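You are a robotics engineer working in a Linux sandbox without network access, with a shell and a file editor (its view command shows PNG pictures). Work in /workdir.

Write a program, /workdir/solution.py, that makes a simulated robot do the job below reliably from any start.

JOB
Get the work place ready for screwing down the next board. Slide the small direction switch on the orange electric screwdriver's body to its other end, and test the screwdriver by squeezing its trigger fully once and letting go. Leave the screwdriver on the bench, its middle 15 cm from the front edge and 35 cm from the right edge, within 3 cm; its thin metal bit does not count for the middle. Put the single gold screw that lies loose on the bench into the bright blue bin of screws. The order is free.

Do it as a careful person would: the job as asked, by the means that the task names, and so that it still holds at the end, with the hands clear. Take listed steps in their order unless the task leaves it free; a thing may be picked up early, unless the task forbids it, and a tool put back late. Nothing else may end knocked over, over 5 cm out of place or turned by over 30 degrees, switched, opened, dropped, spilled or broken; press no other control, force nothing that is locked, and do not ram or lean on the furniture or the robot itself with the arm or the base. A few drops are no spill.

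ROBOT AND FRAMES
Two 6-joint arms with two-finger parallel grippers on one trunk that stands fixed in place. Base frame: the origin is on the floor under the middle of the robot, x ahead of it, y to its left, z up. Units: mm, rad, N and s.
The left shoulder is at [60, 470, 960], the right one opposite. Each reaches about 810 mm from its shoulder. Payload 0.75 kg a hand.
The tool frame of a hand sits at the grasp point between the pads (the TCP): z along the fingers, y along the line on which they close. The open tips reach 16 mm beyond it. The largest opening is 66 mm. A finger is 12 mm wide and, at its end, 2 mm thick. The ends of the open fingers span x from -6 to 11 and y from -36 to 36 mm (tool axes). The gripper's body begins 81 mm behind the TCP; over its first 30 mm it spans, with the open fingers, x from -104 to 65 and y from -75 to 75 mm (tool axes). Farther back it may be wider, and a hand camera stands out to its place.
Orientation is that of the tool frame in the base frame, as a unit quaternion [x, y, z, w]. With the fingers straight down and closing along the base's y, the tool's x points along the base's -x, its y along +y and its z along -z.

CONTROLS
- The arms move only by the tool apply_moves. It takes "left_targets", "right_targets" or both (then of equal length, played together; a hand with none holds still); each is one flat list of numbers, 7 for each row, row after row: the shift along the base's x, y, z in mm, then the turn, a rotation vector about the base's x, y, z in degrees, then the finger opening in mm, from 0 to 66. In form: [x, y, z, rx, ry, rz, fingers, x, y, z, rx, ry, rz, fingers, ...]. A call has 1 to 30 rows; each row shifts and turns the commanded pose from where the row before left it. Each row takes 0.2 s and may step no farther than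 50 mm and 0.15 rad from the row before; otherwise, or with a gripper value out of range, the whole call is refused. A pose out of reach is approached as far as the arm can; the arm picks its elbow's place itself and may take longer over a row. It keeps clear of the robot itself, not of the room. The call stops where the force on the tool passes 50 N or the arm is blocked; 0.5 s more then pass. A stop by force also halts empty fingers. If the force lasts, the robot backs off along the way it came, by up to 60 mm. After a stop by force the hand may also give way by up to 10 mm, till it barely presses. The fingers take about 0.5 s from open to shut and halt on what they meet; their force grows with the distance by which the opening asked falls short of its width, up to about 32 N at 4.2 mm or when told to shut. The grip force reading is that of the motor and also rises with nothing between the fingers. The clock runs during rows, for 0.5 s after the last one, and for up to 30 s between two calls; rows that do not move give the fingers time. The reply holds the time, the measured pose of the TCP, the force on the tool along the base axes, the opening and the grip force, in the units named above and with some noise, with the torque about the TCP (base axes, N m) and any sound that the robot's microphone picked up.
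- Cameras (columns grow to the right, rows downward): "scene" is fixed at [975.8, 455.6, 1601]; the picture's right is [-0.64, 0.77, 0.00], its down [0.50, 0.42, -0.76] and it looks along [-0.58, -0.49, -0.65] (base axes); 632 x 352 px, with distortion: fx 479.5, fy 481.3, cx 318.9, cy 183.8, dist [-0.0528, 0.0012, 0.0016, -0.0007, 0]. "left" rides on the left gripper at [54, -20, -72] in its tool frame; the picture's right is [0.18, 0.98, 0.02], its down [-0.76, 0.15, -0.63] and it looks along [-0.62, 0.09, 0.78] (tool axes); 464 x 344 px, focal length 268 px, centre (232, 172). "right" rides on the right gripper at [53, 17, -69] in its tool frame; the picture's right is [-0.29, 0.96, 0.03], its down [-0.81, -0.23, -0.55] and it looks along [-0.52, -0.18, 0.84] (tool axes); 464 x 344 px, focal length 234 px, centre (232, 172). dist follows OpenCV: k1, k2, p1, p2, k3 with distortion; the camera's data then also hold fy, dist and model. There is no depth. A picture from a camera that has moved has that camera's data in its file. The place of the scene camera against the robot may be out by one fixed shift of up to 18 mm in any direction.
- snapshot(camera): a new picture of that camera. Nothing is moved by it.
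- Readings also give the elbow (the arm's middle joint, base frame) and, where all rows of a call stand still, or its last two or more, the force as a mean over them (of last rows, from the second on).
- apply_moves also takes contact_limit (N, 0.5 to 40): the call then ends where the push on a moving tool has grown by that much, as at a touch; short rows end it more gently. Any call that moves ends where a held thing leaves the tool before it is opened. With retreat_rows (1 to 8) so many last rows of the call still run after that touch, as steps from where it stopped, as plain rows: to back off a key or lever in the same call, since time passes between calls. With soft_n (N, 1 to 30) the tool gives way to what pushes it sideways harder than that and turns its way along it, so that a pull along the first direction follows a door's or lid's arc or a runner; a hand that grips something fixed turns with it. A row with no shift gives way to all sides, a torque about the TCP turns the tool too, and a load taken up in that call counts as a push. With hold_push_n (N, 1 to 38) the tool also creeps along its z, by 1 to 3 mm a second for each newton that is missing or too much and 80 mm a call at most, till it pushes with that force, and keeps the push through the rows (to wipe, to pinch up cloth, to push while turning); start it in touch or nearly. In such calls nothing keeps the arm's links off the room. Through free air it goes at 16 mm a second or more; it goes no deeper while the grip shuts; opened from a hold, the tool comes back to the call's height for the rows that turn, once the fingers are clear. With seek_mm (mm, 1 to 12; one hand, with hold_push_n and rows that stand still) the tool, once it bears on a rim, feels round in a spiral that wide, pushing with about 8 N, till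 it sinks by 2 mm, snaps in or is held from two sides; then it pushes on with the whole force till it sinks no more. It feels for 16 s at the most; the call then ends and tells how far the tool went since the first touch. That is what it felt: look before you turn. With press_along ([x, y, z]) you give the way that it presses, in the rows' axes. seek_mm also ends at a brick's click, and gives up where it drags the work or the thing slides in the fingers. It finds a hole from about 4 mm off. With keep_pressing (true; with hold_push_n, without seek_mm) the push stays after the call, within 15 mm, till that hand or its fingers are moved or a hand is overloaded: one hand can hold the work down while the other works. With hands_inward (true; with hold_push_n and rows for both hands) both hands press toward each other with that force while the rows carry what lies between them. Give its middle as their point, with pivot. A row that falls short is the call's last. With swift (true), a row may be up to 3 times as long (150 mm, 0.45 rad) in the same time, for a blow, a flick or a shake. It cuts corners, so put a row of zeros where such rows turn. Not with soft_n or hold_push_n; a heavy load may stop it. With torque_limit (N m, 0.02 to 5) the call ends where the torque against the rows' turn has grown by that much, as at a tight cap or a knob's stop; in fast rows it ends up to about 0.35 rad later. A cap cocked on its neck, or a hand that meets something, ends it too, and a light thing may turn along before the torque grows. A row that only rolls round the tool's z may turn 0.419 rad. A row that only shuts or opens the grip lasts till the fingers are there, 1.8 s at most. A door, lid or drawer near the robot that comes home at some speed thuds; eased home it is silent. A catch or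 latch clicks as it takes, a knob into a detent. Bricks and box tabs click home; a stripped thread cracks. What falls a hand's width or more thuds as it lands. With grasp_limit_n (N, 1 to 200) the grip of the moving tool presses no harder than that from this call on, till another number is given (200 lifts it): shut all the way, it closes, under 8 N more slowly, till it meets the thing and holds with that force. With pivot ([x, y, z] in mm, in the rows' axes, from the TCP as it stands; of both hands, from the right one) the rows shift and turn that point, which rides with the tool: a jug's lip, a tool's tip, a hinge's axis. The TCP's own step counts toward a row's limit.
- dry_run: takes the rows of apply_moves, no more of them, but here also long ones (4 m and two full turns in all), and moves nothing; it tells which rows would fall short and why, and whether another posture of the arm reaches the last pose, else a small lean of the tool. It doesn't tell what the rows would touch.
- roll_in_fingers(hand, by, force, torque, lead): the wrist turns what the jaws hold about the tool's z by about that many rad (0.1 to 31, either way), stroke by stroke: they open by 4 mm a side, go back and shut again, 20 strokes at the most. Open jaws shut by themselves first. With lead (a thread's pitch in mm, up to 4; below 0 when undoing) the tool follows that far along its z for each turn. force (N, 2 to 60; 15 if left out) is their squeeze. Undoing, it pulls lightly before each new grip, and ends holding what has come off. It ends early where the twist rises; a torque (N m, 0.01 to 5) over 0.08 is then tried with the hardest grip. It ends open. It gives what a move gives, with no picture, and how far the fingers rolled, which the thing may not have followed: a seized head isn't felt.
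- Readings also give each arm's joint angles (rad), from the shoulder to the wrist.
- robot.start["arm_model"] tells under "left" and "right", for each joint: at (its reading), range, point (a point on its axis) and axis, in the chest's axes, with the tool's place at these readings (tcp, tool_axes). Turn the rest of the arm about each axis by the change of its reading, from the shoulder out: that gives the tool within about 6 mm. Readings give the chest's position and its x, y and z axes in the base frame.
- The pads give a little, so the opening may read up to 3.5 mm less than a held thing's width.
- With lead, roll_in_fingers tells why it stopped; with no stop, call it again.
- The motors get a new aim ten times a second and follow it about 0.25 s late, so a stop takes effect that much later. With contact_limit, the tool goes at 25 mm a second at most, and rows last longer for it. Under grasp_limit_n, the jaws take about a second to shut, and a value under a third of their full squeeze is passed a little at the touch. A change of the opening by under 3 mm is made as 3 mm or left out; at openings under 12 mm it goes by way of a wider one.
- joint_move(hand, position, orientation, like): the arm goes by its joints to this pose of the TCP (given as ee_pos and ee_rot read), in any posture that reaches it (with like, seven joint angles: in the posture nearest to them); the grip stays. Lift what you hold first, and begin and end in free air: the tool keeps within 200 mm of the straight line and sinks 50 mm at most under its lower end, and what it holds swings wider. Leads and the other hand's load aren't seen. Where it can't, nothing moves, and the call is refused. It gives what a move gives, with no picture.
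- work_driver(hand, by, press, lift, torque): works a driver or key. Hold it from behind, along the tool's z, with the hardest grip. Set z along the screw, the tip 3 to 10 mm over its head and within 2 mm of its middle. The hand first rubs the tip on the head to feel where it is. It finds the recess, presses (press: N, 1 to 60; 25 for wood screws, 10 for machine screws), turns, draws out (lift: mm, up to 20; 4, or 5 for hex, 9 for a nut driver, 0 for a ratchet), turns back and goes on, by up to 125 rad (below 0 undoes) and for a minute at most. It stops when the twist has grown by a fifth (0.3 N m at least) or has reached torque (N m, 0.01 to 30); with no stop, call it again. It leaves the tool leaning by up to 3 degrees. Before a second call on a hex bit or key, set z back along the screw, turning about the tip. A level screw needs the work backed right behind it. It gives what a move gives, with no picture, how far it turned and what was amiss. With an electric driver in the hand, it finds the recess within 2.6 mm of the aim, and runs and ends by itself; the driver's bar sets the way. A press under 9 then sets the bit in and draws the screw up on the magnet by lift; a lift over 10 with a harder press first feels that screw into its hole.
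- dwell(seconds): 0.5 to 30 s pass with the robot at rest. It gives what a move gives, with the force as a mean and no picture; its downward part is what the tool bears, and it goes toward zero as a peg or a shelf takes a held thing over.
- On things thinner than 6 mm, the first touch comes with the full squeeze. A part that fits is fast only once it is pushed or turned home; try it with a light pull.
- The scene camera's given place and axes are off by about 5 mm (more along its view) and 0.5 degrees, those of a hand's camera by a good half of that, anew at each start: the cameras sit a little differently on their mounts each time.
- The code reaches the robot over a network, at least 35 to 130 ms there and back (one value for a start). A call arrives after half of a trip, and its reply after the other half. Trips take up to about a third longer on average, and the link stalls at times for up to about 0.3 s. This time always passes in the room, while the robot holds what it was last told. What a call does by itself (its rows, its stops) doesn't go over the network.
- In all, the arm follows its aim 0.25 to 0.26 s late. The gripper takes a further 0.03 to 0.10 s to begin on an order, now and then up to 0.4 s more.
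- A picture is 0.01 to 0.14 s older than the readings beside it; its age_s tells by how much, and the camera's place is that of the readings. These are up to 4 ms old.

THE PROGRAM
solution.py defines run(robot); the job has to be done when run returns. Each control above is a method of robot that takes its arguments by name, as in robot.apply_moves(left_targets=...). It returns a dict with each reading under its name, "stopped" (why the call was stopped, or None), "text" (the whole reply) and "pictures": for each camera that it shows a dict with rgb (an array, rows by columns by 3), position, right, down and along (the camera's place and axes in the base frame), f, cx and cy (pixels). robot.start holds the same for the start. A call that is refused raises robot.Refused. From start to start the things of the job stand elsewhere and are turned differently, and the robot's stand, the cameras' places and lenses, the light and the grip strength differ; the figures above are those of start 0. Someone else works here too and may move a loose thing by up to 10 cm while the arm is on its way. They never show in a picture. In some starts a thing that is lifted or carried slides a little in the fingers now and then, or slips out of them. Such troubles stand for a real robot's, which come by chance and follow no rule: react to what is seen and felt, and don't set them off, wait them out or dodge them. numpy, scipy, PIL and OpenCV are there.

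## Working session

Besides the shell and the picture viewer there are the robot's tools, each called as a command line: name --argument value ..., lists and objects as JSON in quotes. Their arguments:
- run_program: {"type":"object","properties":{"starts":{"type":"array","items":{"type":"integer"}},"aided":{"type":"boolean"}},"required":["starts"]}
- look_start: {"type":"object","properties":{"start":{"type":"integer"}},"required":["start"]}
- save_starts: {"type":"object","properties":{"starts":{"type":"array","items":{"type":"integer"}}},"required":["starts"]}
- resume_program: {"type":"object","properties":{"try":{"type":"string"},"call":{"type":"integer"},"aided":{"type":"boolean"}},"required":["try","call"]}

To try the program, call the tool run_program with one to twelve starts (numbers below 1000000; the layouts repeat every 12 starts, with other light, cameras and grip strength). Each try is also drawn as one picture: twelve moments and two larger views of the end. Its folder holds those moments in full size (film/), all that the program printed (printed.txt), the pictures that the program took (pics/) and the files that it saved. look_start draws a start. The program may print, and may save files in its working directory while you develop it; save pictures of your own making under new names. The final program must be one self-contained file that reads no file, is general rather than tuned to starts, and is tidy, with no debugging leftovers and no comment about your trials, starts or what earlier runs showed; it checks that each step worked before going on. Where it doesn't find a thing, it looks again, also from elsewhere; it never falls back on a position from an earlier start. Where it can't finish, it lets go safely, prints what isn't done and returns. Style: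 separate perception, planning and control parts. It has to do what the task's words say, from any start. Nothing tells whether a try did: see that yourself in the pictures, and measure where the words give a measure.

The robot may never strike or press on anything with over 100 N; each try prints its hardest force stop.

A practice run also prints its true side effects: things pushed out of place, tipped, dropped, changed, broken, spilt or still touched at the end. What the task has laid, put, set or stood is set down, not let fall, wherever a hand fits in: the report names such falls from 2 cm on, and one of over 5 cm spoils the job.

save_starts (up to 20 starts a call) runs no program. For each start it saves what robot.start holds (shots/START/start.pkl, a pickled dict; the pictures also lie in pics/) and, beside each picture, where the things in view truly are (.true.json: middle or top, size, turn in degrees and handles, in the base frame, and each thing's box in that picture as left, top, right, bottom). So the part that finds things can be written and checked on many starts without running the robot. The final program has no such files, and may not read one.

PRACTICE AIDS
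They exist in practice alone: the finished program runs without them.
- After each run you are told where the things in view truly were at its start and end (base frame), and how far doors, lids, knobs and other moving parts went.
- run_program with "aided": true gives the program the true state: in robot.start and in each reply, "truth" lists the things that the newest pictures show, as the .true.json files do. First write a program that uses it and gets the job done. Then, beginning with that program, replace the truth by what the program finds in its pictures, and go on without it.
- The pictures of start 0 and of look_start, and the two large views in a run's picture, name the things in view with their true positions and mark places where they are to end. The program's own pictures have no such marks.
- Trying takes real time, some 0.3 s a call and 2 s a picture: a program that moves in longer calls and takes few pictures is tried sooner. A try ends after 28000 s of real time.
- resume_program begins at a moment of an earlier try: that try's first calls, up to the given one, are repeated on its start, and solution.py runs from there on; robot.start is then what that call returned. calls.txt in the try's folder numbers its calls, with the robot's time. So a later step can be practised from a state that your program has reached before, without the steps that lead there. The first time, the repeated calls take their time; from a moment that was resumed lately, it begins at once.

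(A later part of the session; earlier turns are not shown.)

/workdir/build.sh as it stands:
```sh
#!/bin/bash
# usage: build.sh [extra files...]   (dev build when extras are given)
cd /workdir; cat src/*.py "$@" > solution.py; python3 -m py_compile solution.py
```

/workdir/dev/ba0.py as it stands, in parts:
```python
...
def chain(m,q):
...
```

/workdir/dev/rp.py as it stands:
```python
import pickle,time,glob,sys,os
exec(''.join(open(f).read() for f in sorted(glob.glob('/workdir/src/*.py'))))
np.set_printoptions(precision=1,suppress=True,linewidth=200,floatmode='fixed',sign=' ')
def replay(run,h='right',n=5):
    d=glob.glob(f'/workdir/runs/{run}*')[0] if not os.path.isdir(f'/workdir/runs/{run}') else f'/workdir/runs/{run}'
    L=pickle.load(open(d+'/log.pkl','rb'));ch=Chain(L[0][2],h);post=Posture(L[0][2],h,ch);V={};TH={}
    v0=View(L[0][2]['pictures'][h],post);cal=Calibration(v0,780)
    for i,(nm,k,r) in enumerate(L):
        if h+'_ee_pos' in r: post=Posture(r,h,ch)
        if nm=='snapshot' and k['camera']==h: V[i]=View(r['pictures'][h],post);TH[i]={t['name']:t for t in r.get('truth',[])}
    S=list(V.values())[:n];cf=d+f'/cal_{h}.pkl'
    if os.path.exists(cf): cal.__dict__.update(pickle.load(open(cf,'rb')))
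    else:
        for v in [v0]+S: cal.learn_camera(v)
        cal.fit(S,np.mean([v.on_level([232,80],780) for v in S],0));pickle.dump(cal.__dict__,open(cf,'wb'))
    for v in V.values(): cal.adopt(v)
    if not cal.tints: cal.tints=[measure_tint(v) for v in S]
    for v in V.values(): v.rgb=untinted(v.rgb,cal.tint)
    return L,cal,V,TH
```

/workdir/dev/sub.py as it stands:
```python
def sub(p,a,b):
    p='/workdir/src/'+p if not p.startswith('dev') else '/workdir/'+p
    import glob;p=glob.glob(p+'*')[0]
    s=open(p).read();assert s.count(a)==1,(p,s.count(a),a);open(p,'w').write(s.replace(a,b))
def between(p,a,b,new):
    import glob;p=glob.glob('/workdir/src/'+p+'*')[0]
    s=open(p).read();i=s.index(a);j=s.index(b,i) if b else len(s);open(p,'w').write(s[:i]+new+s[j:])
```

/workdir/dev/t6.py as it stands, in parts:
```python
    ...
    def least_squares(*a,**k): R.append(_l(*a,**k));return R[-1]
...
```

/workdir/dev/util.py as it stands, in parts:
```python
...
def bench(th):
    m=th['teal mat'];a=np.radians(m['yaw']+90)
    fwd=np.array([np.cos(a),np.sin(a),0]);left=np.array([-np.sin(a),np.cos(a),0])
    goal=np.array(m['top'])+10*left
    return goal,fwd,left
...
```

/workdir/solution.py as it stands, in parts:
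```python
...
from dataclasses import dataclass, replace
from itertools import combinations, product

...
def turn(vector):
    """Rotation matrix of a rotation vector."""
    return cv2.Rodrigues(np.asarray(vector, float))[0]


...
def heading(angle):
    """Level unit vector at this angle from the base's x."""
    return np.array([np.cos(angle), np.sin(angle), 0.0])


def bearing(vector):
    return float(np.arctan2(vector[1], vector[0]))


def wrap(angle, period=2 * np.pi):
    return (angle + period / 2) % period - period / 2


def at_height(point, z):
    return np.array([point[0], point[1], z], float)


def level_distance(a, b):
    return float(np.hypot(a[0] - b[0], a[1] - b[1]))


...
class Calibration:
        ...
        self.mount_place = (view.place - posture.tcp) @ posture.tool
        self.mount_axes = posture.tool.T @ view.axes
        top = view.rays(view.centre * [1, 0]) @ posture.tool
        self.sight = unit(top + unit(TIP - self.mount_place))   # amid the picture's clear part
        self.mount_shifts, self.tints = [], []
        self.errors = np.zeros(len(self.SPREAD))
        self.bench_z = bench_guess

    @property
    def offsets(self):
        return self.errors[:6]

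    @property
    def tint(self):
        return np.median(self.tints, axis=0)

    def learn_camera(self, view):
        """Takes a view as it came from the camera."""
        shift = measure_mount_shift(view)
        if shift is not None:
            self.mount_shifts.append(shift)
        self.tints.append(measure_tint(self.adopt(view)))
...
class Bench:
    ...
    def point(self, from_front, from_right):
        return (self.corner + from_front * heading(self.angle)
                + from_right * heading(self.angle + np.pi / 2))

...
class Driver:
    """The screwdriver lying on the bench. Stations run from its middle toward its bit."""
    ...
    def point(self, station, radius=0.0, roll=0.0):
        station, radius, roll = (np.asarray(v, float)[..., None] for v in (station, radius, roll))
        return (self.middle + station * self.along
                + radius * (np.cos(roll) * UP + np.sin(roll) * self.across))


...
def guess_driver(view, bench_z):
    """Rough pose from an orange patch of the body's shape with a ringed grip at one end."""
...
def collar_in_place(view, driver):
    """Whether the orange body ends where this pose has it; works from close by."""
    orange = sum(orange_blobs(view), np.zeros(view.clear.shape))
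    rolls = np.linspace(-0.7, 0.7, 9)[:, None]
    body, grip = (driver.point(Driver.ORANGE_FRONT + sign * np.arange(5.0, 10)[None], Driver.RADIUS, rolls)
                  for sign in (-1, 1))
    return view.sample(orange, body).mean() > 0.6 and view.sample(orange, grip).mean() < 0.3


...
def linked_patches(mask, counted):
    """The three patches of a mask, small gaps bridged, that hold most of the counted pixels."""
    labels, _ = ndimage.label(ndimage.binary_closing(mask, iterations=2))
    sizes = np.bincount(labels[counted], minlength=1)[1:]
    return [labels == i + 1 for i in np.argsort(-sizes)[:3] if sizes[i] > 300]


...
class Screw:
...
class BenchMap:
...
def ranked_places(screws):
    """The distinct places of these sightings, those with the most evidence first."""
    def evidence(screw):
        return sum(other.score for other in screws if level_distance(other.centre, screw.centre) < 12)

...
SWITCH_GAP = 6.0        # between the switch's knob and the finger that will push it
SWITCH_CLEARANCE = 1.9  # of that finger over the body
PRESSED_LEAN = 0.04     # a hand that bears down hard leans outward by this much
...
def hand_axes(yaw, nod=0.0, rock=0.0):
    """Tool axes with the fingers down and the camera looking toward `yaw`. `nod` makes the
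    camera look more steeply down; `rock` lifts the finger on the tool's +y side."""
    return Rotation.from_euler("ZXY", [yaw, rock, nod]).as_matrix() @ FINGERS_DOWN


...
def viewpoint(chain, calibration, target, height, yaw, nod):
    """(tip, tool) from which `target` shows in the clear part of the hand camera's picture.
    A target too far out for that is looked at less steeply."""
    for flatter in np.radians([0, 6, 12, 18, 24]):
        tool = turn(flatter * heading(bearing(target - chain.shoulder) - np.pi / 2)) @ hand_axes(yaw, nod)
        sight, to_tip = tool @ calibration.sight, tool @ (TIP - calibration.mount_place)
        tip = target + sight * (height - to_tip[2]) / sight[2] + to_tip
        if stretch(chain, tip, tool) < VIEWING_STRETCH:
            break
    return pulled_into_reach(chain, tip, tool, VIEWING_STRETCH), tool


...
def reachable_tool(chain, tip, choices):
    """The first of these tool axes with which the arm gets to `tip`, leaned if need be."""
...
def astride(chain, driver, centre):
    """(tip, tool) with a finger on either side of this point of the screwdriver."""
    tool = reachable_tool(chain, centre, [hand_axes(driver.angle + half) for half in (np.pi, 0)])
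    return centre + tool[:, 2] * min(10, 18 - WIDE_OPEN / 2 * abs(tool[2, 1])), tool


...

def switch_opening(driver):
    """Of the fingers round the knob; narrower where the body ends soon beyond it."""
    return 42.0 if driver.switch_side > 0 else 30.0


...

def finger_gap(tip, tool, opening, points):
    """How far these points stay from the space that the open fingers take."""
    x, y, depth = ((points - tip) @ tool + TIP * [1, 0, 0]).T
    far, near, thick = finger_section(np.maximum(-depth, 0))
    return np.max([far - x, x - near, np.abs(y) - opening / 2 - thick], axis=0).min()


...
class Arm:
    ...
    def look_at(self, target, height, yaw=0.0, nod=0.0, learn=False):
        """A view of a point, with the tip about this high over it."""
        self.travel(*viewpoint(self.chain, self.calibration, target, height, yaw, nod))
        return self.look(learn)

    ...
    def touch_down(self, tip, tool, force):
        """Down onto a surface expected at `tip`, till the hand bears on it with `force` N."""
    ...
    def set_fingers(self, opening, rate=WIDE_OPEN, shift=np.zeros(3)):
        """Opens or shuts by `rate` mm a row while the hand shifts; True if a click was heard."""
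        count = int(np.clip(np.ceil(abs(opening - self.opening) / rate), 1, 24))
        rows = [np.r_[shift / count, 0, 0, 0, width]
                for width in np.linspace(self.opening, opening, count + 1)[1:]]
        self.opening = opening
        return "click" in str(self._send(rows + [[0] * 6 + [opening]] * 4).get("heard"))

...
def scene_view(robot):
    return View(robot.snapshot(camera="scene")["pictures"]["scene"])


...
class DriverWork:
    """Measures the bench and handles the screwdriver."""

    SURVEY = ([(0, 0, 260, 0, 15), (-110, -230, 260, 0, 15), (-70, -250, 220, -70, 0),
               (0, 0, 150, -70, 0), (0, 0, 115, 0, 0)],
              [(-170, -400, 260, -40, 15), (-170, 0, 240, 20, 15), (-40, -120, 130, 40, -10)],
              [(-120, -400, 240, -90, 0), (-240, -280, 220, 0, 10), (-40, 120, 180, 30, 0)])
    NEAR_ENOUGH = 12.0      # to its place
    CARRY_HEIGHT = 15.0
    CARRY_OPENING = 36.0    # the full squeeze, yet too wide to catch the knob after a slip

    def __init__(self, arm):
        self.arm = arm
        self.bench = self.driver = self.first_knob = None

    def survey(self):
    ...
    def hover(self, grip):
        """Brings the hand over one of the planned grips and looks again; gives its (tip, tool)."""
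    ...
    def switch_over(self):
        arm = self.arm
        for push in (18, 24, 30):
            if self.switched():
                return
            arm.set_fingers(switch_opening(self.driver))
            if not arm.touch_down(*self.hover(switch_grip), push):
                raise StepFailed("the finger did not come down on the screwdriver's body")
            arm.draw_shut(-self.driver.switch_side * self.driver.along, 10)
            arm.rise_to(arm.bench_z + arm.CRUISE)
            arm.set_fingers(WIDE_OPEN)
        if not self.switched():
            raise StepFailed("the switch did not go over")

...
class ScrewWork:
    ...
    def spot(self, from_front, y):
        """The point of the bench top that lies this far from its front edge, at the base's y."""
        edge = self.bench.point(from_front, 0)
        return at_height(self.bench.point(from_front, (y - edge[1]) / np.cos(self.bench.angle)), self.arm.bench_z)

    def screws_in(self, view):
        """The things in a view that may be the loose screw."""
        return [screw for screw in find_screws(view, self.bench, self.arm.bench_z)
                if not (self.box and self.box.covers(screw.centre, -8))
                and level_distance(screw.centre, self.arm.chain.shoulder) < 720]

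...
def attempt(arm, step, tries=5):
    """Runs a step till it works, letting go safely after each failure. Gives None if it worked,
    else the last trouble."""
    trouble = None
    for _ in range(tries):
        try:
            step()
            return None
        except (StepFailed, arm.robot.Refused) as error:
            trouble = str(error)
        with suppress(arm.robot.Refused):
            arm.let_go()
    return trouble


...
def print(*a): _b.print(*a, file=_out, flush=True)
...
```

```bash
cd /workdir && python3 - <<'E'
exec(open('/workdir/dev/sub.py').read())
sub('70','''        except (StepFailed, arm.robot.Refused) as error:
            trouble = str(error)
''','''        except (StepFailed, arm.robot.Refused) as error:
            trouble = str(error)
        except (ValueError, cv2.error):
            trouble = "a picture could not be made sense of"
''')
E
./build.sh; awk 'length>100{print FILENAME":"FNR": "length": "$0}' src/*.py; python3 -m pyflakes solution.py; python3 - <<'E'
import ast,re,collections
s=open('/workdir/solution.py').read();t=ast.parse(s)
names=[]
for n in ast.walk(t):
    if isinstance(n,(ast.FunctionDef,ast.ClassDef)): names.append(n.name)
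    if isinstance(n,ast.Name) and isinstance(n.ctx,ast.Store) and n.id.isupper(): names.append(n.id)
    if isinstance(n,ast.alias): names.append(n.asname or n.name)
print([n for n in set(names) if len(re.findall(r'\b'+n+r'\b',s))<2])
E
```

```text
src/20_calibration.py:109: 103:         shift = np.array([i, j]) - search + (after - before) / (4 * best - 2 * (after + before) + 1e-6)
src/30_driver.py:178: 101:         flank = (np.abs(np.abs(offset) - values[3]) < gate) & (station > -75) & (station < 14 - gate)
src/30_driver.py:203: 107:     body, grip = (driver.point(Driver.ORANGE_FRONT + sign * np.arange(5.0, 10)[None], Driver.RADIUS, rolls)
src/40_small.py:19: 106:         return np.concatenate([np.linspace(ring[i - 1], ring[i], 30) for ring in rings for i in range(4)])
src/40_small.py:33: 107:     for blob in (patch & wall for linked in (wall | gold, wall) for patch in linked_patches(linked, wall)):
src/40_small.py:69: 103:     fits = [least_squares(misses, [centre[0], centre[1], 50 * angle, 0.0], loss="soft_l1", max_nfev=40)
src/40_small.py:154: 102:         return sum(other.score for other in screws if level_distance(other.centre, screw.centre) < 12)
src/40_small.py:158: 104:         if evidence(screw) > Screw.LIKELY and all(level_distance(screw.centre, p) > 30 for p in places):
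src/50_planning.py:46: 106:         tool = turn(flatter * heading(bearing(target - chain.shoulder) - np.pi / 2)) @ hand_axes(yaw, nod)
src/50_planning.py:64: 101:     count = max(np.linalg.norm(way[:3]) / stride, (abs(way[3]) + np.linalg.norm(way[4:])) / swing, 1)
src/50_planning.py:94: 104:     return astride(chain, driver, driver.point(Driver.TRIGGER_END, Driver.TRIGGER_PROUD / 2, np.pi / 2))
src/50_planning.py:111: 102:     return tip, reachable_tool(chain, tip, [hand_axes(driver.angle - way * np.pi / 2, rock=way * rock)
src/50_planning.py:149: 105:     tool = reachable_tool(chain, neck, [hand_axes(facing + wrap(box.angle + np.pi / 2 - facing, np.pi))])
src/70_job.py:44: 103:         for x, y in ((400, 200), (520, 200), (280, 200), (400, 420), (400, 0), (520, 380), (260, 400)):
src/70_job.py:46: 103:             guess = guess_driver(view, arm.bench_z) or guess_driver(scene_view(arm.robot), arm.bench_z)
src/70_job.py:58: 110:             expected = replace(self.driver, middle=at_height(self.driver.middle, arm.bench_z + Driver.RADIUS))
src/70_job.py:59: 107:             view = arm.look_at(expected.point(-10), height, wrap(expected.angle - np.pi / 2, np.pi) + skew)
src/70_job.py:103: 101:         self.driver = replace(self.driver, middle=self.driver.middle + at_height(arm.tip - start, 0))
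src/70_job.py:144: 106:     SURVEY = ([(-60, 300, 240, 0, 15), (80, 220, 240, 0, 0), (-60, 70, 240, 0, 15), (0, -90, 220, -90, 0),
src/70_job.py:161: 103:                 self.leads = ranked_places([screw for view in views for screw in self.screws_in(view)])
src/70_job.py:168: 114:         return at_height(self.bench.point(from_front, (y - edge[1]) / np.cos(self.bench.angle)), self.arm.bench_z)
[]
python3.13: No module named pyflakes
```

```bash
cd /workdir && cp -r src backup/src_022 && python3 - <<'E'
exec(open('/workdir/dev/sub.py').read())
sub('10','from itertools import','from functools import partial\nfrom itertools import')
sub('20','''        shift = np.array([i, j]) - search + (after - before) / (4 * best - 2 * (after + before) + 1e-6)
''','''        fraction = (after - before) / (4 * best - 2 * (after + before) + 1e-6)
        shift = np.array([i, j]) - search + fraction
''')
sub('30','''        flank = (np.abs(np.abs(offset) - values[3]) < gate) & (station > -75) & (station < 14 - gate)
''','''        on_barrel = (station > -75) & (station < 14 - gate)
        flank = (np.abs(np.abs(offset) - values[3]) < gate) & on_barrel
''')
sub('30','''    rolls = np.linspace(-0.7, 0.7, 9)[:, None]
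    body, grip = (driver.point(Driver.ORANGE_FRONT + sign * np.arange(5.0, 10)[None], Driver.RADIUS, rolls)
''','''    steps, rolls = np.arange(5.0, 10)[None], np.linspace(-0.7, 0.7, 9)[:, None]
    body, grip = (driver.point(Driver.ORANGE_FRONT + sign * steps, Driver.RADIUS, rolls)
''')
sub('30','''    @property
    def switch_side(self):
        """+1 with the knob toward the bit, -1 with it toward the cord."""
        return 1 if self.knob > self.KNOB_MID_TRAVEL else -1

''','')
sub('40','''        return np.concatenate([np.linspace(ring[i - 1], ring[i], 30) for ring in rings for i in range(4)])
''','''        return np.concatenate([np.linspace(ring[i - 1], ring[i], 30)
                               for ring in rings for i in range(4)])
''')
sub('40','''    for blob in (patch & wall for linked in (wall | gold, wall) for patch in linked_patches(linked, wall)):
''','''    for patch in linked_patches(wall | gold, wall) + linked_patches(wall, wall):
        blob = patch & wall
''')
sub('40','''    fits = [least_squares(misses, [centre[0], centre[1], 50 * angle, 0.0], loss="soft_l1", max_nfev=40)
''','''    fits = [least_squares(misses, [*centre[:2], 50 * angle, 0.0], loss="soft_l1", max_nfev=40)
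''')
sub('40','''        return sum(other.score for other in screws if level_distance(other.centre, screw.centre) < 12)
''','''        return sum(s.score for s in screws if level_distance(s.centre, screw.centre) < 12)
''')
sub('40','''        if evidence(screw) > Screw.LIKELY and all(level_distance(screw.centre, p) > 30 for p in places):
''','''        is_new = all(level_distance(screw.centre, place) > 30 for place in places)
        if is_new and evidence(screw) > Screw.LIKELY:
''')
sub('50','''    for flatter in np.radians([0, 6, 12, 18, 24]):
        tool = turn(flatter * heading(bearing(target - chain.shoulder) - np.pi / 2)) @ hand_axes(yaw, nod)
''','''    hinge = heading(bearing(target - chain.shoulder) - np.pi / 2)
    for flatter in np.radians([0, 6, 12, 18, 24]):
        tool = turn(flatter * hinge) @ hand_axes(yaw, nod)
''')
sub('50','''    count = max(np.linalg.norm(way[:3]) / stride, (abs(way[3]) + np.linalg.norm(way[4:])) / swing, 1)
''','''    length, angle = np.linalg.norm(way[:3]), abs(way[3]) + np.linalg.norm(way[4:])
    count = max(length / stride, angle / swing, 1)
''')
sub('50','''    return astride(chain, driver, driver.point(Driver.TRIGGER_END, Driver.TRIGGER_PROUD / 2, np.pi / 2))
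''','''    centre = driver.point(Driver.TRIGGER_END, Driver.TRIGGER_PROUD / 2, np.pi / 2)
    return astride(chain, driver, centre)
''')
between('50','def switch_opening(','def finger_gap(','''def switch_opening(side):
    """Of the fingers round the knob; narrower where the body ends soon beyond it."""
    return 42.0 if side > 0 else 30.0


def switch_grip(chain, driver, side):
    """(tip, tool) with one finger on the body and the other just clear of it beyond the knob,
    so that shutting the hand draws the knob to its other end and holds the body still.
    `side` is the end that the knob is to leave: +1 toward the bit, -1 toward the cord."""
    opening = switch_opening(side)
    station = driver.knob + side * (Driver.KNOB_LENGTH / 2 + SWITCH_GAP - opening / 2)
    tip = driver.point(station, Driver.RADIUS + 0.7, driver.roll)
    outward = side * driver.along @ heading(bearing(tip - chain.shoulder))
    rock = side * (SWITCH_CLEARANCE / opening - PRESSED_LEAN * outward)
    ways = sorted((1, -1), key=lambda way: abs(wrap(driver.angle - way * np.pi / 2)))
    choices = [hand_axes(driver.angle - way * np.pi / 2, rock=way * rock) for way in ways]
    return tip, reachable_tool(chain, tip, choices)


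''')
sub('50','''    tool = reachable_tool(chain, neck, [hand_axes(facing + wrap(box.angle + np.pi / 2 - facing, np.pi))])
''','''    yaw = facing + wrap(box.angle + np.pi / 2 - facing, np.pi)
    tool = reachable_tool(chain, neck, [hand_axes(yaw)])
''')
sub('70','''    NEAR_ENOUGH = 12.0 ''','''    SEARCH = ((400, 200), (520, 200), (280, 200), (400, 420), (400, 0), (520, 380), (260, 400))
    NEAR_ENOUGH = 12.0 ''')
sub('70','''        for x, y in ((400, 200), (520, 200), (280, 200), (400, 420), (400, 0), (520, 380), (260, 400)):
''','''        for x, y in self.SEARCH:
''')
sub('70','''            guess = guess_driver(view, arm.bench_z) or guess_driver(scene_view(arm.robot), arm.bench_z)
''','''            guess = (guess_driver(view, arm.bench_z)
                     or guess_driver(scene_view(arm.robot), arm.bench_z))
''')
sub('70','''            expected = replace(self.driver, middle=at_height(self.driver.middle, arm.bench_z + Driver.RADIUS))
            view = arm.look_at(expected.point(-10), height, wrap(expected.angle - np.pi / 2, np.pi) + skew)
''','''            middle = at_height(self.driver.middle, arm.bench_z + Driver.RADIUS)
            expected = replace(self.driver, middle=middle)
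            yaw = wrap(expected.angle - np.pi / 2, np.pi) + skew
            view = arm.look_at(expected.point(-10), height, yaw)
''')
sub('70','''        self.driver = replace(self.driver, middle=self.driver.middle + at_height(arm.tip - start, 0))
''','''        carried = at_height(arm.tip - start, 0)
        self.driver = replace(self.driver, middle=self.driver.middle + carried)
''')
sub('70','''            arm.set_fingers(switch_opening(self.driver))
            if not arm.touch_down(*self.hover(switch_grip), push):
''','''            side = 1 if self.first_knob > Driver.KNOB_MID_TRAVEL else -1
            arm.set_fingers(switch_opening(side))
            if not arm.touch_down(*self.hover(partial(switch_grip, side=side)), push):
''')
sub('70','-self.driver.switch_side * self.driver.along, 10)','-side * self.driver.along, least=10)')
sub('70','''    SURVEY = ([(-60, 300, 240, 0, 15), (80, 220, 240, 0, 0), (-60, 70, 240, 0, 15), (0, -90, 220, -90, 0),
               (40, -60, 200, -20, 0), (0, -90, 140, -45, -15), (-40, 40, 130, -70, 0)],
''','''    SURVEY = ([(-60, 300, 240, 0, 15), (80, 220, 240, 0, 0), (-60, 70, 240, 0, 15),
               (0, -90, 220, -90, 0), (40, -60, 200, -20, 0), (0, -90, 140, -45, -15),
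               (-40, 40, 130, -70, 0)],
''')
sub('70','''                self.leads = ranked_places([screw for view in views for screw in self.screws_in(view)])
''','''                self.leads = ranked_places([s for view in views for s in self.screws_in(view)])
''')
sub('70','''        edge = self.bench.point(from_front, 0)
        return at_height(self.bench.point(from_front, (y - edge[1]) / np.cos(self.bench.angle)), self.arm.bench_z)
''','''        from_right = (y - self.bench.point(from_front, 0)[1]) / np.cos(self.bench.angle)
        return at_height(self.bench.point(from_front, from_right), self.arm.bench_z)
''')
E
./build.sh; awk 'length>100{print FILENAME":"FNR": "length": "$0}' src/*.py; grep -n switch_side solution.py; python3 -c "import solution"; cat dev/reg.py | head -40
```

```text
# perception regression over logged aided runs: python3 dev/reg.py [cast r,b] runs...
exec(open('/workdir/dev/rp.py').read())
args=sys.argv[1:]
tot={}
def add(k,n=1): tot[k]=tot.get(k,0)+n
for r in sorted(sum([glob.glob('/workdir/runs/'+a+'*') for a in args],[])):
    r=os.path.basename(r);o=[r]
    L,cal,V,TH=replay(r,'right');s='';off=0
    for i,v in V.items():
        t=TH[i].get('electric screwdriver')
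        if not t: continue
        tr=Driver(at_height(t['centre'],cal.bench_z+Driver.RADIUS),wrap(np.radians(t['yaw']+180)))
        g=guess_driver(v,cal.bench_z);e=fit_driver(v,replace(tr,middle=tr.middle+off)) or (g and fit_driver(v,g))
        if g and level_distance(g.middle,tr.middle)>40: s+='!';add('false guess')
        low=v.place[2]-cal.bench_z<125
        if low: c=collar_in_place(v,last);s+='C' if c else 'c';add('collar',c);add('ncollar');continue
        if e: last=e;off=e.middle-tr.middle
        s+=('K' if e and e.knob is not None else 'F' if e else 'g' if g else '-');add('guess',bool(g));add('fit',bool(e));add('knob',bool(e and e.knob is not None));add('n')
    o.append(s.ljust(22))
    L,cal,V,TH=replay(r,'left');s='';sc=[];fs=[]
    R=pickle.load(open(f'/workdir/runs/{r}/log.pkl','rb'));m=[t for l in R for t in l[2].get('truth',[]) if t['name']=='teal mat'][0]
    a=np.radians(m['yaw']+90);bench=Bench(np.array(m['top'])-150*heading(a)-340*heading(a+np.pi/2),a)
    for i,v in V.items():
        b=find_bin(v,cal.bench_z);t=TH[i].get('bright blue parts bin')
        if b or t: ok=bool(b and t and level_distance(b.foot,t['centre'])<28);s+='B' if ok else '!' if b else '-';add('bin',ok);add('false bin',bool(b) and not ok)
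        t=TH[i].get('thin stray screw')
        for k in find_screws(v,bench,cal.bench_z):
            if t and level_distance(k.centre,t['centre'])<28: sc.append(k.score);add('screw')
            elif k.score>0.025: fs.append(k.score);add('false screw')
    o+=[s.ljust(14),' '.join('%d'%(100*x) for x in sc),'| false',' '.join('%d'%(100*x) for x in fs)]
    print(*o,flush=True)
print(tot)
```

run_program --starts '[120,121,122,123,124,125,126,127,128,129,130,131]' --aided false

```text
start 120: the program ran to its end; ended at 236 s after 191 calls; force stops 0; side effects: none; picture: runs/023_start120/film.png
truly, at the start (base frame, mm): screwdriver trigger middle [585.0, -261.0, 804.0], turned to -0.0 degrees (shut 0.0, open 6.0); electric screwdriver middle [560.0, -306.0, 804.0], turned -93.0 degrees; teal mat top [542.0, -291.0, 782.0], turned -93.0 degrees; bright blue parts bin middle [474.0, 282.0, 805.0], turned -55.0 degrees; torque ring middle [563.0, -205.0, 804.0], turned to -0.0 degrees (shut -60.0, open 60.0); screwdriver bit middle [566.0, -164.0, 804.0], turned to -0.0 degrees (shut 0.0, open 360.0)
truly, at the end (base frame, mm): screwdriver trigger middle [569.0, -232.0, 804.0], turned to -0.0 degrees (shut 0.0, open 6.0); electric screwdriver middle [545.0, -279.0, 804.0], turned -92.0 degrees; teal mat top [542.0, -291.0, 782.0], turned -93.0 degrees; thin stray screw middle [468.0, 287.0, 805.0], turned -17.0 degrees; bright blue parts bin middle [474.0, 282.0, 805.0], turned -55.0 degrees; torque ring middle [546.0, -177.0, 804.0], turned to -0.0 degrees (shut -60.0, open 60.0); screwdriver bit middle [547.0, -136.0, 804.0], turned to -10800.5 degrees (shut 0.0, open 360.0)
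truly, parts that move: screwdriver trigger turns from 0 (shut) to 6 (open) degrees: -0 at the start, -0 to 6 on the way, -0 at the end; torque ring turns from -60 (shut) to 60 (open) degrees: -0 at the start, -0 to -0 on the way, -0 at the end; screwdriver bit turns from 0 (shut) to 360 (open) degrees: -0 at the start, -10800.5 to -0 on the way, -10800.5 at the end; direction switch slides from 0 (shut) to 9 (open) mm: 0 at the start, 0 to 9 on the way, 9 at the end; air screwdriver bit turns from 0 (shut) to 360 (open) degrees: 0 at the start, 0 to 0 on the way, 0 at the end
The job is done.

start 121: the program ran to its end; ended at 240 s after 182 calls; force stops 0; side effects: none; picture: runs/023_start121/film.png
truly, at the start (base frame, mm): direction switch middle [368.0, -399.0, 824.0], slid to 0.0 (shut 0.0, open 9.0); screwdriver trigger middle [396.0, -357.0, 800.0], turned to -0.0 degrees (shut 0.0, open 6.0); electric screwdriver middle [371.0, -403.0, 800.0], turned -94.0 degrees; teal mat top [358.0, -318.0, 778.0], turned -94.0 degrees; bright blue parts bin middle [440.0, 155.0, 801.0], turned 127.0 degrees; torque ring middle [374.0, -302.0, 800.0], turned to -0.0 degrees (shut -60.0, open 60.0); screwdriver bit middle [377.0, -261.0, 800.0], turned to -0.0 degrees (shut 0.0, open 360.0); dark blue parts bin middle [670.0, 643.0, 798.0], turned -95.0 degrees
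truly, at the end (base frame, mm): direction switch middle [355.0, -312.0, 824.0], slid to 9.0 (shut 0.0, open 9.0); screwdriver trigger middle [382.0, -261.0, 800.0], turned to -0.0 degrees (shut 0.0, open 6.0); electric screwdriver middle [358.0, -307.0, 800.0], turned -92.0 degrees; teal mat top [358.0, -318.0, 778.0], turned -94.0 degrees; thin stray screw middle [444.0, 153.0, 800.0], turned 147.0 degrees; bright blue parts bin middle [440.0, 155.0, 801.0], turned 127.0 degrees; torque ring middle [359.0, -206.0, 800.0], turned to -0.0 degrees (shut -60.0, open 60.0); screwdriver bit middle [360.0, -165.0, 800.0], turned to -15308.1 degrees (shut 0.0, open 360.0); screwdriver cord middle [641.0, -569.0, 784.0]; power board middle [694.0, 260.0, 818.0], turned -91.0 degrees
truly, parts that move: direction switch slides from 0 (shut) to 9 (open) mm: 0 at the start, 0 to 9 on the way, 9 at the end; screwdriver trigger turns from 0 (shut) to 6 (open) degrees: -0 at the start, -0 to 6 on the way, -0 at the end; torque ring turns from -60 (shut) to 60 (open) degrees: -0 at the start, -0 to -0 on the way, -0 at the end; screwdriver bit turns from 0 (shut) to 360 (open) degrees: -0 at the start, -15308.1 to -0 on the way, -15308.1 at the end; air screwdriver bit turns from 0 (shut) to 360 (open) degrees: 0 at the start, 0 to 0 on the way, 0 at the end; air screwdriver lever turns from 0 (shut) to 6 (open) degrees: -0 at the start, -0 to -0 on the way, -0 at the end
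The job is done.

start 122: the program ran to its end; ended at 248 s after 190 calls; force stops 0; side effects: none; picture: runs/023_start122/film.png
truly, at the start (base frame, mm): direction switch middle [500.0, -311.0, 829.0], slid to 0.0 (shut 0.0, open 9.0); screwdriver trigger middle [528.0, -270.0, 805.0], turned to -0.0 degrees (shut 0.0, open 6.0); electric screwdriver middle [502.0, -316.0, 805.0], turned -94.0 degrees; teal mat top [487.0, -248.0, 783.0], turned -94.0 degrees; bright blue parts bin middle [538.0, 333.0, 806.0], turned -75.0 degrees; torque ring middle [506.0, -215.0, 805.0], turned to 0.0 degrees (shut -60.0, open 60.0); screwdriver bit middle [509.0, -173.0, 805.0], turned to -0.0 degrees (shut 0.0, open 360.0)
truly, at the end (base frame, mm): direction switch middle [484.0, -241.0, 829.0], slid to 9.0 (shut 0.0, open 9.0); screwdriver trigger middle [512.0, -190.0, 805.0], turned to -0.0 degrees (shut 0.0, open 6.0); electric screwdriver middle [487.0, -236.0, 805.0], turned -93.0 degrees; teal mat top [487.0, -248.0, 783.0], turned -94.0 degrees; thin stray screw middle [529.0, 335.0, 808.0], turned -82.0 degrees; bright blue parts bin middle [538.0, 333.0, 806.0], turned -75.0 degrees; torque ring middle [489.0, -135.0, 805.0], turned to -0.0 degrees (shut -60.0, open 60.0); screwdriver bit middle [491.0, -94.0, 805.0], turned to -12718.1 degrees (shut 0.0, open 360.0)
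truly, parts that move: direction switch slides from 0 (shut) to 9 (open) mm: 0 at the start, 0 to 9 on the way, 9 at the end; screwdriver trigger turns from 0 (shut) to 6 (open) degrees: -0 at the start, -0 to 6 on the way, -0 at the end; torque ring turns from -60 (shut) to 60 (open) degrees: 0 at the start, 0 to 0 on the way, -0 at the end; screwdriver bit turns from 0 (shut) to 360 (open) degrees: -0 at the start, -12718.1 to -0 on the way, -12718.1 at the end; air screwdriver bit turns from 0 (shut) to 360 (open) degrees: 0 at the start, 0 to 0 on the way, 0 at the end
The job is done.

start 123: the program ran to its end; ended at 275 s after 215 calls; force stops 0; side effects: none; picture: runs/023_start123/film.png
truly, at the start (base frame, mm): screwdriver trigger middle [607.0, -270.0, 796.0], turned to -0.0 degrees (shut 0.0, open 6.0); electric screwdriver middle [589.0, -318.0, 796.0], turned -86.0 degrees; bright blue parts bin middle [590.0, 284.0, 797.0], turned 74.0 degrees; torque ring middle [578.0, -218.0, 796.0], turned to -0.0 degrees (shut -60.0, open 60.0); screwdriver bit middle [575.0, -177.0, 796.0], turned to -0.0 degrees (shut 0.0, open 360.0)
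truly, at the end (base frame, mm): screwdriver trigger middle [560.0, -188.0, 796.0], turned to -0.0 degrees (shut 0.0, open 6.0); electric screwdriver middle [542.0, -237.0, 796.0], turned -85.0 degrees; teal mat top [547.0, -245.0, 774.0], turned -86.0 degrees; thin stray screw middle [595.0, 290.0, 797.0], turned -109.0 degrees; bright blue parts bin middle [590.0, 284.0, 797.0], turned 74.0 degrees; torque ring middle [530.0, -136.0, 796.0], turned to -0.0 degrees (shut -60.0, open 60.0); screwdriver bit middle [526.0, -95.0, 796.0], turned to -12253.3 degrees (shut 0.0, open 360.0)
truly, parts that move: screwdriver trigger turns from 0 (shut) to 6 (open) degrees: -0 at the start, -0 to 6 on the way, -0 at the end; torque ring turns from -60 (shut) to 60 (open) degrees: -0 at the start, -0 to -0 on the way, -0 at the end; screwdriver bit turns from 0 (shut) to 360 (open) degrees: -0 at the start, -12253.3 to -0 on the way, -12253.3 at the end; direction switch slides from 0 (shut) to 9 (open) mm: 0 at the start, 0 to 9 on the way, 9 at the end; air screwdriver bit turns from 0 (shut) to 360 (open) degrees: 0 at the start, 0 to 0 on the way, 0 at the end
The job is done.

start 124: the program ran to its end; ended at 246 s after 190 calls; force stops 0; side effects: none; picture: runs/023_start124/film.png
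truly, at the start (base frame, mm): screwdriver trigger middle [536.0, -203.0, 795.0], turned to -0.0 degrees (shut 0.0, open 6.0); electric screwdriver middle [515.0, -250.0, 795.0], turned -89.0 degrees; teal mat top [497.0, -230.0, 773.0], turned -89.0 degrees; thin stray screw middle [404.0, 140.0, 775.0], turned -89.0 degrees; bright blue parts bin middle [429.0, 285.0, 796.0], turned -59.0 degrees; screwdriver bit middle [509.0, -108.0, 795.0], turned to 0.0 degrees (shut 0.0, open 360.0); torque ring middle [510.0, -149.0, 795.0], turned to -0.0 degrees (shut -60.0, open 60.0)
truly, at the end (base frame, mm): direction switch middle [497.0, -224.0, 819.0], slid to 9.0 (shut 0.0, open 9.0); screwdriver trigger middle [519.0, -171.0, 795.0], turned to -0.0 degrees (shut 0.0, open 6.0); electric screwdriver middle [500.0, -219.0, 795.0], turned -87.0 degrees; teal mat top [497.0, -230.0, 773.0], turned -89.0 degrees; thin stray screw middle [425.0, 283.0, 797.0], turned -32.0 degrees; bright blue parts bin middle [429.0, 285.0, 796.0], turned -59.0 degrees; torque ring middle [491.0, -118.0, 795.0], turned to -0.0 degrees (shut -60.0, open 60.0)
truly, parts that move: screwdriver trigger turns from 0 (shut) to 6 (open) degrees: -0 at the start, -0 to 6 on the way, -0 at the end; screwdriver bit turns from 0 (shut) to 360 (open) degrees: 0 at the start, -14121.7 to 0 on the way, -14121.7 at the end; torque ring turns from -60 (shut) to 60 (open) degrees: -0 at the start, -0 to -0 on the way, -0 at the end; direction switch slides from 0 (shut) to 9 (open) mm: 0 at the start, 0 to 9 on the way, 9 at the end; air screwdriver bit turns from 0 (shut) to 360 (open) degrees: 0 at the start, 0 to 0 on the way, 0 at the end
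The job is done.

start 125: the program ran to its end; ended at 238 s after 184 calls; force stops 0; side effects: none; picture: runs/023_start125/film.png
truly, at the start (base frame, mm): screwdriver trigger middle [492.0, -274.0, 795.0], turned to -0.0 degrees (shut 0.0, open 6.0); electric screwdriver middle [474.0, -323.0, 795.0], turned -85.0 degrees; teal mat top [421.0, -266.0, 773.0], turned -85.0 degrees; thin stray screw middle [302.0, 96.0, 775.0], turned -85.0 degrees; bright blue parts bin middle [297.0, 316.0, 796.0], turned 40.0 degrees; screwdriver bit middle [458.0, -181.0, 795.0], turned to -0.0 degrees (shut 0.0, open 360.0); torque ring middle [462.0, -222.0, 795.0], turned to 0.0 degrees (shut -60.0, open 60.0)
truly, at the end (base frame, mm): direction switch middle [416.0, -261.0, 819.0], slid to 9.0 (shut 0.0, open 9.0); screwdriver trigger middle [435.0, -206.0, 795.0], turned to -0.0 degrees (shut 0.0, open 6.0); electric screwdriver middle [419.0, -255.0, 795.0], turned -84.0 degrees; teal mat top [421.0, -266.0, 773.0], turned -85.0 degrees; thin stray screw middle [292.0, 315.0, 796.0], turned 50.0 degrees; bright blue parts bin middle [297.0, 316.0, 796.0], turned 40.0 degrees; torque ring middle [404.0, -155.0, 795.0], turned to -0.0 degrees (shut -60.0, open 60.0); power board middle [665.0, 356.0, 813.0], turned -82.0 degrees; screwdriver bit middle [399.0, -114.0, 795.0], turned to -11133.2 degrees (shut 0.0, open 360.0); aluminium chassis plate middle [687.0, 335.0, 821.0], turned -82.0 degrees
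truly, parts that move: screwdriver trigger turns from 0 (shut) to 6 (open) degrees: -0 at the start, -0 to 6 on the way, -0 at the end; screwdriver bit turns from 0 (shut) to 360 (open) degrees: -0 at the start, -11133.2 to -0 on the way, -11133.2 at the end; torque ring turns from -60 (shut) to 60 (open) degrees: 0 at the start, 0 to 0 on the way, -0 at the end; direction switch slides from 0 (shut) to 9 (open) mm: 0 at the start, 0 to 9 on the way, 9 at the end; air screwdriver bit turns from 0 (shut) to 360 (open) degrees: 0 at the start, 0 to 0 on the way, 0 at the end
The job is done.

start 126: the program ran to its end; ended at 235 s after 186 calls; force stops 0; side effects: none; picture: runs/023_start126/film.png
truly, at the start (base frame, mm): direction switch middle [428.0, -127.0, 828.0], slid to 0.0 (shut 0.0, open 9.0); screwdriver trigger middle [453.0, -83.0, 803.0], turned to -0.0 degrees (shut 0.0, open 6.0); electric screwdriver middle [432.0, -131.0, 803.0], turned -89.0 degrees; teal mat top [405.0, -196.0, 781.0], turned -89.0 degrees; thin stray screw middle [311.0, 173.0, 784.0], turned -89.0 degrees; bright blue parts bin middle [386.0, 379.0, 804.0], turned -91.0 degrees; torque ring middle [426.0, -30.0, 803.0], turned to -0.0 degrees (shut -60.0, open 60.0); screwdriver bit middle [425.0, 12.0, 803.0], turned to -0.0 degrees (shut 0.0, open 360.0)
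truly, at the end (base frame, mm): direction switch middle [404.0, -187.0, 828.0], slid to 9.0 (shut 0.0, open 9.0); screwdriver trigger middle [426.0, -134.0, 803.0], turned to -0.0 degrees (shut 0.0, open 6.0); electric screwdriver middle [407.0, -182.0, 803.0], turned -87.0 degrees; teal mat top [405.0, -196.0, 781.0], turned -89.0 degrees; thin stray screw middle [385.0, 384.0, 805.0], turned -88.0 degrees; bright blue parts bin middle [386.0, 379.0, 804.0], turned -91.0 degrees; torque ring middle [397.0, -82.0, 803.0], turned to -0.0 degrees (shut -60.0, open 60.0); power board middle [691.0, 408.0, 821.0], turned -86.0 degrees; screwdriver bit middle [395.0, -40.0, 803.0], turned to -10261.0 degrees (shut 0.0, open 360.0)
truly, parts that move: direction switch slides from 0 (shut) to 9 (open) mm: 0 at the start, 0 to 9 on the way, 9 at the end; screwdriver trigger turns from 0 (shut) to 6 (open) degrees: -0 at the start, -0 to 6 on the way, -0 at the end; torque ring turns from -60 (shut) to 60 (open) degrees: -0 at the start, -0 to -0 on the way, -0 at the end; screwdriver bit turns from 0 (shut) to 360 (open) degrees: -0 at the start, -10261 to -0 on the way, -10261 at the end; air screwdriver bit turns from 0 (shut) to 360 (open) degrees: 0 at the start, 0 to 0 on the way, 0 at the end
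The job is done.

start 127: the program ran to its end; ended at 244 s after 191 calls; force stops 1, the hardest at 50 N; side effects: none; picture: runs/023_start127/film.png
truly, at the start (base frame, mm): direction switch middle [429.0, -135.0, 828.0], slid to 0.0 (shut 0.0, open 9.0); screwdriver trigger middle [452.0, -91.0, 804.0], turned to -0.0 degrees (shut 0.0, open 6.0); electric screwdriver middle [432.0, -139.0, 804.0], turned -87.0 degrees; teal mat top [387.0, -236.0, 782.0], turned -87.0 degrees; thin stray screw middle [282.0, 131.0, 784.0], turned -87.0 degrees; bright blue parts bin middle [309.0, 215.0, 805.0], turned -142.0 degrees; screwdriver bit middle [422.0, 3.0, 804.0], turned to -0.0 degrees (shut 0.0, open 360.0); torque ring middle [424.0, -39.0, 804.0], turned to -0.0 degrees (shut -60.0, open 60.0)
truly, at the end (base frame, mm): screwdriver trigger middle [404.0, -180.0, 804.0], turned to -0.0 degrees (shut 0.0, open 6.0); electric screwdriver middle [385.0, -229.0, 804.0], turned -85.0 degrees; teal mat top [387.0, -236.0, 782.0], turned -87.0 degrees; thin stray screw middle [308.0, 220.0, 805.0], turned -127.0 degrees; bright blue parts bin middle [309.0, 215.0, 805.0], turned -142.0 degrees; torque ring middle [374.0, -128.0, 804.0], turned to -0.0 degrees (shut -60.0, open 60.0); power board middle [654.0, 377.0, 821.0], turned -84.0 degrees; screwdriver bit middle [371.0, -87.0, 804.0], turned to -10236.1 degrees (shut 0.0, open 360.0); screwdriver cord middle [692.0, -445.0, 787.0]; aluminium chassis plate middle [676.0, 355.0, 829.0], turned -84.0 degrees
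truly, parts that move: direction switch slides from 0 (shut) to 9 (open) mm: 0 at the start, 0 to 9 on the way, 9 at the end; screwdriver trigger turns from 0 (shut) to 6 (open) degrees: -0 at the start, -0 to 6 on the way, -0 at the end; screwdriver bit turns from 0 (shut) to 360 (open) degrees: -0 at the start, -10236.1 to -0 on the way, -10236.1 at the end; torque ring turns from -60 (shut) to 60 (open) degrees: -0 at the start, -0 to -0 on the way, -0 at the end; air screwdriver bit turns from 0 (shut) to 360 (open) degrees: 0 at the start, 0 to 0 on the way, 0 at the end
The job is done.

start 128: the program ran to its end; ended at 228 s after 180 calls; force stops 0; side effects: none; picture: runs/023_start128/film.png
truly, at the start (base frame, mm): screwdriver trigger middle [467.0, -105.0, 795.0], turned to -0.0 degrees (shut 0.0, open 6.0); electric screwdriver middle [446.0, -152.0, 795.0], turned -88.0 degrees; teal mat top [400.0, -262.0, 773.0], turned -88.0 degrees; thin stray screw middle [301.0, 106.0, 775.0], turned -88.0 degrees; bright blue parts bin middle [299.0, 212.0, 796.0], turned -104.0 degrees; screwdriver bit middle [438.0, -10.0, 795.0], turned to -0.0 degrees (shut 0.0, open 360.0); torque ring middle [440.0, -51.0, 795.0], turned to -0.0 degrees (shut -60.0, open 60.0)
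truly, at the end (base frame, mm): direction switch middle [400.0, -253.0, 819.0], slid to 9.0 (shut 0.0, open 9.0); screwdriver trigger middle [423.0, -200.0, 795.0], turned to -0.0 degrees (shut 0.0, open 6.0); electric screwdriver middle [403.0, -248.0, 795.0], turned -88.0 degrees; teal mat top [400.0, -262.0, 773.0], turned -88.0 degrees; thin stray screw middle [293.0, 218.0, 797.0], turned -105.0 degrees; bright blue parts bin middle [299.0, 212.0, 796.0], turned -104.0 degrees; torque ring middle [396.0, -147.0, 795.0], turned to -0.0 degrees (shut -60.0, open 60.0); screwdriver bit middle [395.0, -106.0, 795.0], turned to -14253.8 degrees (shut 0.0, open 360.0); power board middle [677.0, 346.0, 812.0], turned -85.0 degrees; screwdriver cord middle [698.0, -488.0, 778.0]; aluminium chassis plate middle [698.0, 324.0, 820.0], turned -85.0 degrees
truly, parts that move: screwdriver trigger turns from 0 (shut) to 6 (open) degrees: -0 at the start, -0 to 6 on the way, -0 at the end; screwdriver bit turns from 0 (shut) to 360 (open) degrees: -0 at the start, -14253.8 to -0 on the way, -14253.8 at the end; torque ring turns from -60 (shut) to 60 (open) degrees: -0 at the start, -0 to -0 on the way, -0 at the end; direction switch slides from 0 (shut) to 9 (open) mm: 0 at the start, 0 to 9 on the way, 9 at the end; air screwdriver bit turns from 0 (shut) to 360 (open) degrees: 0 at the start, 0 to 0 on the way, 0 at the end
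The job is done.

start 129: the program ran to its end; ended at 235 s after 183 calls; force stops 0; side effects: none; picture: runs/023_start129/film.png
truly, at the start (base frame, mm): screwdriver trigger middle [466.0, -347.0, 792.0], turned to -0.0 degrees (shut 0.0, open 6.0); electric screwdriver middle [443.0, -394.0, 792.0], turned -91.0 degrees; teal mat top [393.0, -307.0, 770.0], turned -91.0 degrees; bright blue parts bin middle [456.0, 68.0, 793.0], turned -33.0 degrees; torque ring middle [442.0, -292.0, 792.0], turned to 0.0 degrees (shut -60.0, open 60.0); screwdriver bit middle [443.0, -251.0, 792.0], turned to -0.0 degrees (shut 0.0, open 360.0)
truly, at the end (base frame, mm): direction switch middle [387.0, -301.0, 817.0], slid to 9.0 (shut 0.0, open 9.0); screwdriver trigger middle [413.0, -249.0, 792.0], turned to -0.0 degrees (shut 0.0, open 6.0); electric screwdriver middle [391.0, -296.0, 792.0], turned -90.0 degrees; teal mat top [393.0, -307.0, 770.0], turned -91.0 degrees; thin stray screw middle [452.0, 69.0, 793.0], turned -7.0 degrees; bright blue parts bin middle [456.0, 68.0, 793.0], turned -33.0 degrees; torque ring middle [388.0, -195.0, 792.0], turned to -0.0 degrees (shut -60.0, open 60.0); screwdriver bit middle [388.0, -154.0, 792.0], turned to -12810.0 degrees (shut 0.0, open 360.0); power board middle [705.0, 284.0, 810.0], turned -88.0 degrees
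truly, parts that move: screwdriver trigger turns from 0 (shut) to 6 (open) degrees: -0 at the start, -0 to 6 on the way, -0 at the end; torque ring turns from -60 (shut) to 60 (open) degrees: 0 at the start, 0 to 0 on the way, -0 at the end; screwdriver bit turns from 0 (shut) to 360 (open) degrees: -0 at the start, -12810 to -0 on the way, -12810 at the end; direction switch slides from 0 (shut) to 9 (open) mm: 0 at the start, 0 to 9 on the way, 9 at the end; air screwdriver bit turns from 0 (shut) to 360 (open) degrees: 0 at the start, 0 to 0 on the way, 0 at the end; air screwdriver lever turns from 0 (shut) to 6 (open) degrees: -0 at the start, -0 to -0 on the way, -0 at the end
The job is done.

start 130: the program ran to its end; ended at 244 s after 188 calls; force stops 0; side effects: none; picture: runs/023_start130/film.png
truly, at the start (base frame, mm): screwdriver trigger middle [542.0, -248.0, 805.0], turned to -0.0 degrees (shut 0.0, open 6.0); electric screwdriver middle [524.0, -297.0, 805.0], turned -85.0 degrees; teal mat top [481.0, -313.0, 784.0], turned -85.0 degrees; bright blue parts bin middle [406.0, 242.0, 806.0], turned -72.0 degrees; screwdriver bit middle [508.0, -155.0, 805.0], turned to -0.0 degrees (shut 0.0, open 360.0); torque ring middle [512.0, -196.0, 805.0], turned to -0.0 degrees (shut -60.0, open 60.0)
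truly, at the end (base frame, mm): screwdriver trigger middle [499.0, -254.0, 805.0], turned to -0.0 degrees (shut 0.0, open 6.0); electric screwdriver middle [482.0, -303.0, 805.0], turned -84.0 degrees; teal mat top [481.0, -313.0, 784.0], turned -85.0 degrees; thin stray screw middle [408.0, 234.0, 805.0], turned 111.0 degrees; bright blue parts bin middle [406.0, 242.0, 806.0], turned -72.0 degrees; torque ring middle [468.0, -203.0, 805.0], turned to -0.0 degrees (shut -60.0, open 60.0); screwdriver bit middle [464.0, -162.0, 805.0], turned to -13473.5 degrees (shut 0.0, open 360.0)
truly, parts that move: screwdriver trigger turns from 0 (shut) to 6 (open) degrees: -0 at the start, -0 to 6 on the way, -0 at the end; screwdriver bit turns from 0 (shut) to 360 (open) degrees: -0 at the start, -13473.5 to -0 on the way, -13473.5 at the end; torque ring turns from -60 (shut) to 60 (open) degrees: -0 at the start, -0 to -0 on the way, -0 at the end; direction switch slides from 0 (shut) to 9 (open) mm: 0 at the start, 0 to 9 on the way, 9 at the end; air screwdriver bit turns from 0 (shut) to 360 (open) degrees: 0 at the start, 0 to 0 on the way, 0 at the end
The job is done.

start 131: the program ran to its end; ended at 251 s after 187 calls; force stops 0; side effects: none; picture: runs/023_start131/film.png
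truly, at the start (base frame, mm): direction switch middle [460.0, -301.0, 826.0], slid to 0.0 (shut 0.0, open 9.0); screwdriver trigger middle [482.0, -257.0, 802.0], turned to -0.0 degrees (shut 0.0, open 6.0); electric screwdriver middle [463.0, -305.0, 802.0], turned -86.0 degrees; teal mat top [439.0, -205.0, 780.0], turned -86.0 degrees; thin stray screw middle [329.0, 160.0, 783.0], turned -86.0 degrees; bright blue parts bin middle [383.0, 318.0, 803.0], turned -92.0 degrees; torque ring middle [454.0, -204.0, 802.0], turned to 0.0 degrees (shut -60.0, open 60.0); screwdriver bit middle [451.0, -163.0, 802.0], turned to -0.0 degrees (shut 0.0, open 360.0)
truly, at the end (base frame, mm): direction switch middle [434.0, -201.0, 826.0], slid to 9.0 (shut 0.0, open 9.0); screwdriver trigger middle [453.0, -146.0, 802.0], turned to -0.0 degrees (shut 0.0, open 6.0); electric screwdriver middle [436.0, -195.0, 802.0], turned -84.0 degrees; teal mat top [439.0, -205.0, 780.0], turned -86.0 degrees; thin stray screw middle [384.0, 324.0, 804.0], turned -81.0 degrees; bright blue parts bin middle [383.0, 318.0, 803.0], turned -92.0 degrees; power board middle [699.0, 410.0, 820.0], turned -83.0 degrees; torque ring middle [422.0, -95.0, 802.0], turned to -0.0 degrees (shut -60.0, open 60.0)
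truly, parts that move: direction switch slides from 0 (shut) to 9 (open) mm: 0 at the start, 0 to 9 on the way, 9 at the end; screwdriver trigger turns from 0 (shut) to 6 (open) degrees: -0 at the start, -0 to 6 on the way, -0 at the end; torque ring turns from -60 (shut) to 60 (open) degrees: 0 at the start, 0 to 0 on the way, -0 at the end; screwdriver bit turns from 0 (shut) to 360 (open) degrees: -0 at the start, -11298.6 to -0 on the way, -11298.6 at the end; air screwdriver bit turns from 0 (shut) to 360 (open) degrees: 0 at the start, 0 to 0 on the way, 0 at the end
The job is done.
```

```bash
cd /workdir && cp solution.py backup/solution_023.py && cp -r src backup/src_023 && grep -n -i "stop" runs/023_start127/calls.txt | cut -c1-400 | head; head -c 600 runs/023_start127/calls.txt; ls runs/023_start127/pics | grep png | tr '\n' ' '
```

```text
1 3.6 s apply_moves
2 5.2 s apply_moves
3 5.3 s snapshot
4 5.4 s snapshot
5 7.3 s apply_moves
6 7.4 s snapshot
7 8.7 s apply_moves
8 8.8 s snapshot
9 11.1 s apply_moves
10 11.2 s snapshot
11 14.9 s apply_moves
12 15.0 s snapshot
13 17.7 s apply_moves
14 17.8 s snapshot
15 21.1 s apply_moves
16 21.2 s snapshot
17 26.5 s apply_moves
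18 28.3 s apply_moves
19 28.4 s snapshot
20 30.2 s apply_moves
21 30.3 s snapshot
22 32.4 s apply_moves
23 32.5 s snapshot
24 36.6 s apply_moves
25 36.7 s snapshot
26 40.0 s apply_moves
27 40.2 s snapshot
28 41.9 s apply_moves
29 42.0 s snapshot
30 44.3 s apply_moves000_left.png 000_right.png 000_scene.png 004_right.png 005_scene.png 007_right.png 009_right.png 012_right.png 014_right.png 017_right.png 019_right.png 023_left.png 025_left.png 028_left.png 030_left.png 033_left.png 035_left.png 037_left.png 040_left.png 042_left.png 054_left.png 076_left.png 096_left.png 099_left.png 103_right.png 105_right.png 106_scene.png 108_right.png 110_right.png 117_right.png 125_right.png 158_right.png 160_right.png 168_right.png 195_right.png 197_right.png 204_right.png 212_right.png 220_right.png 
```

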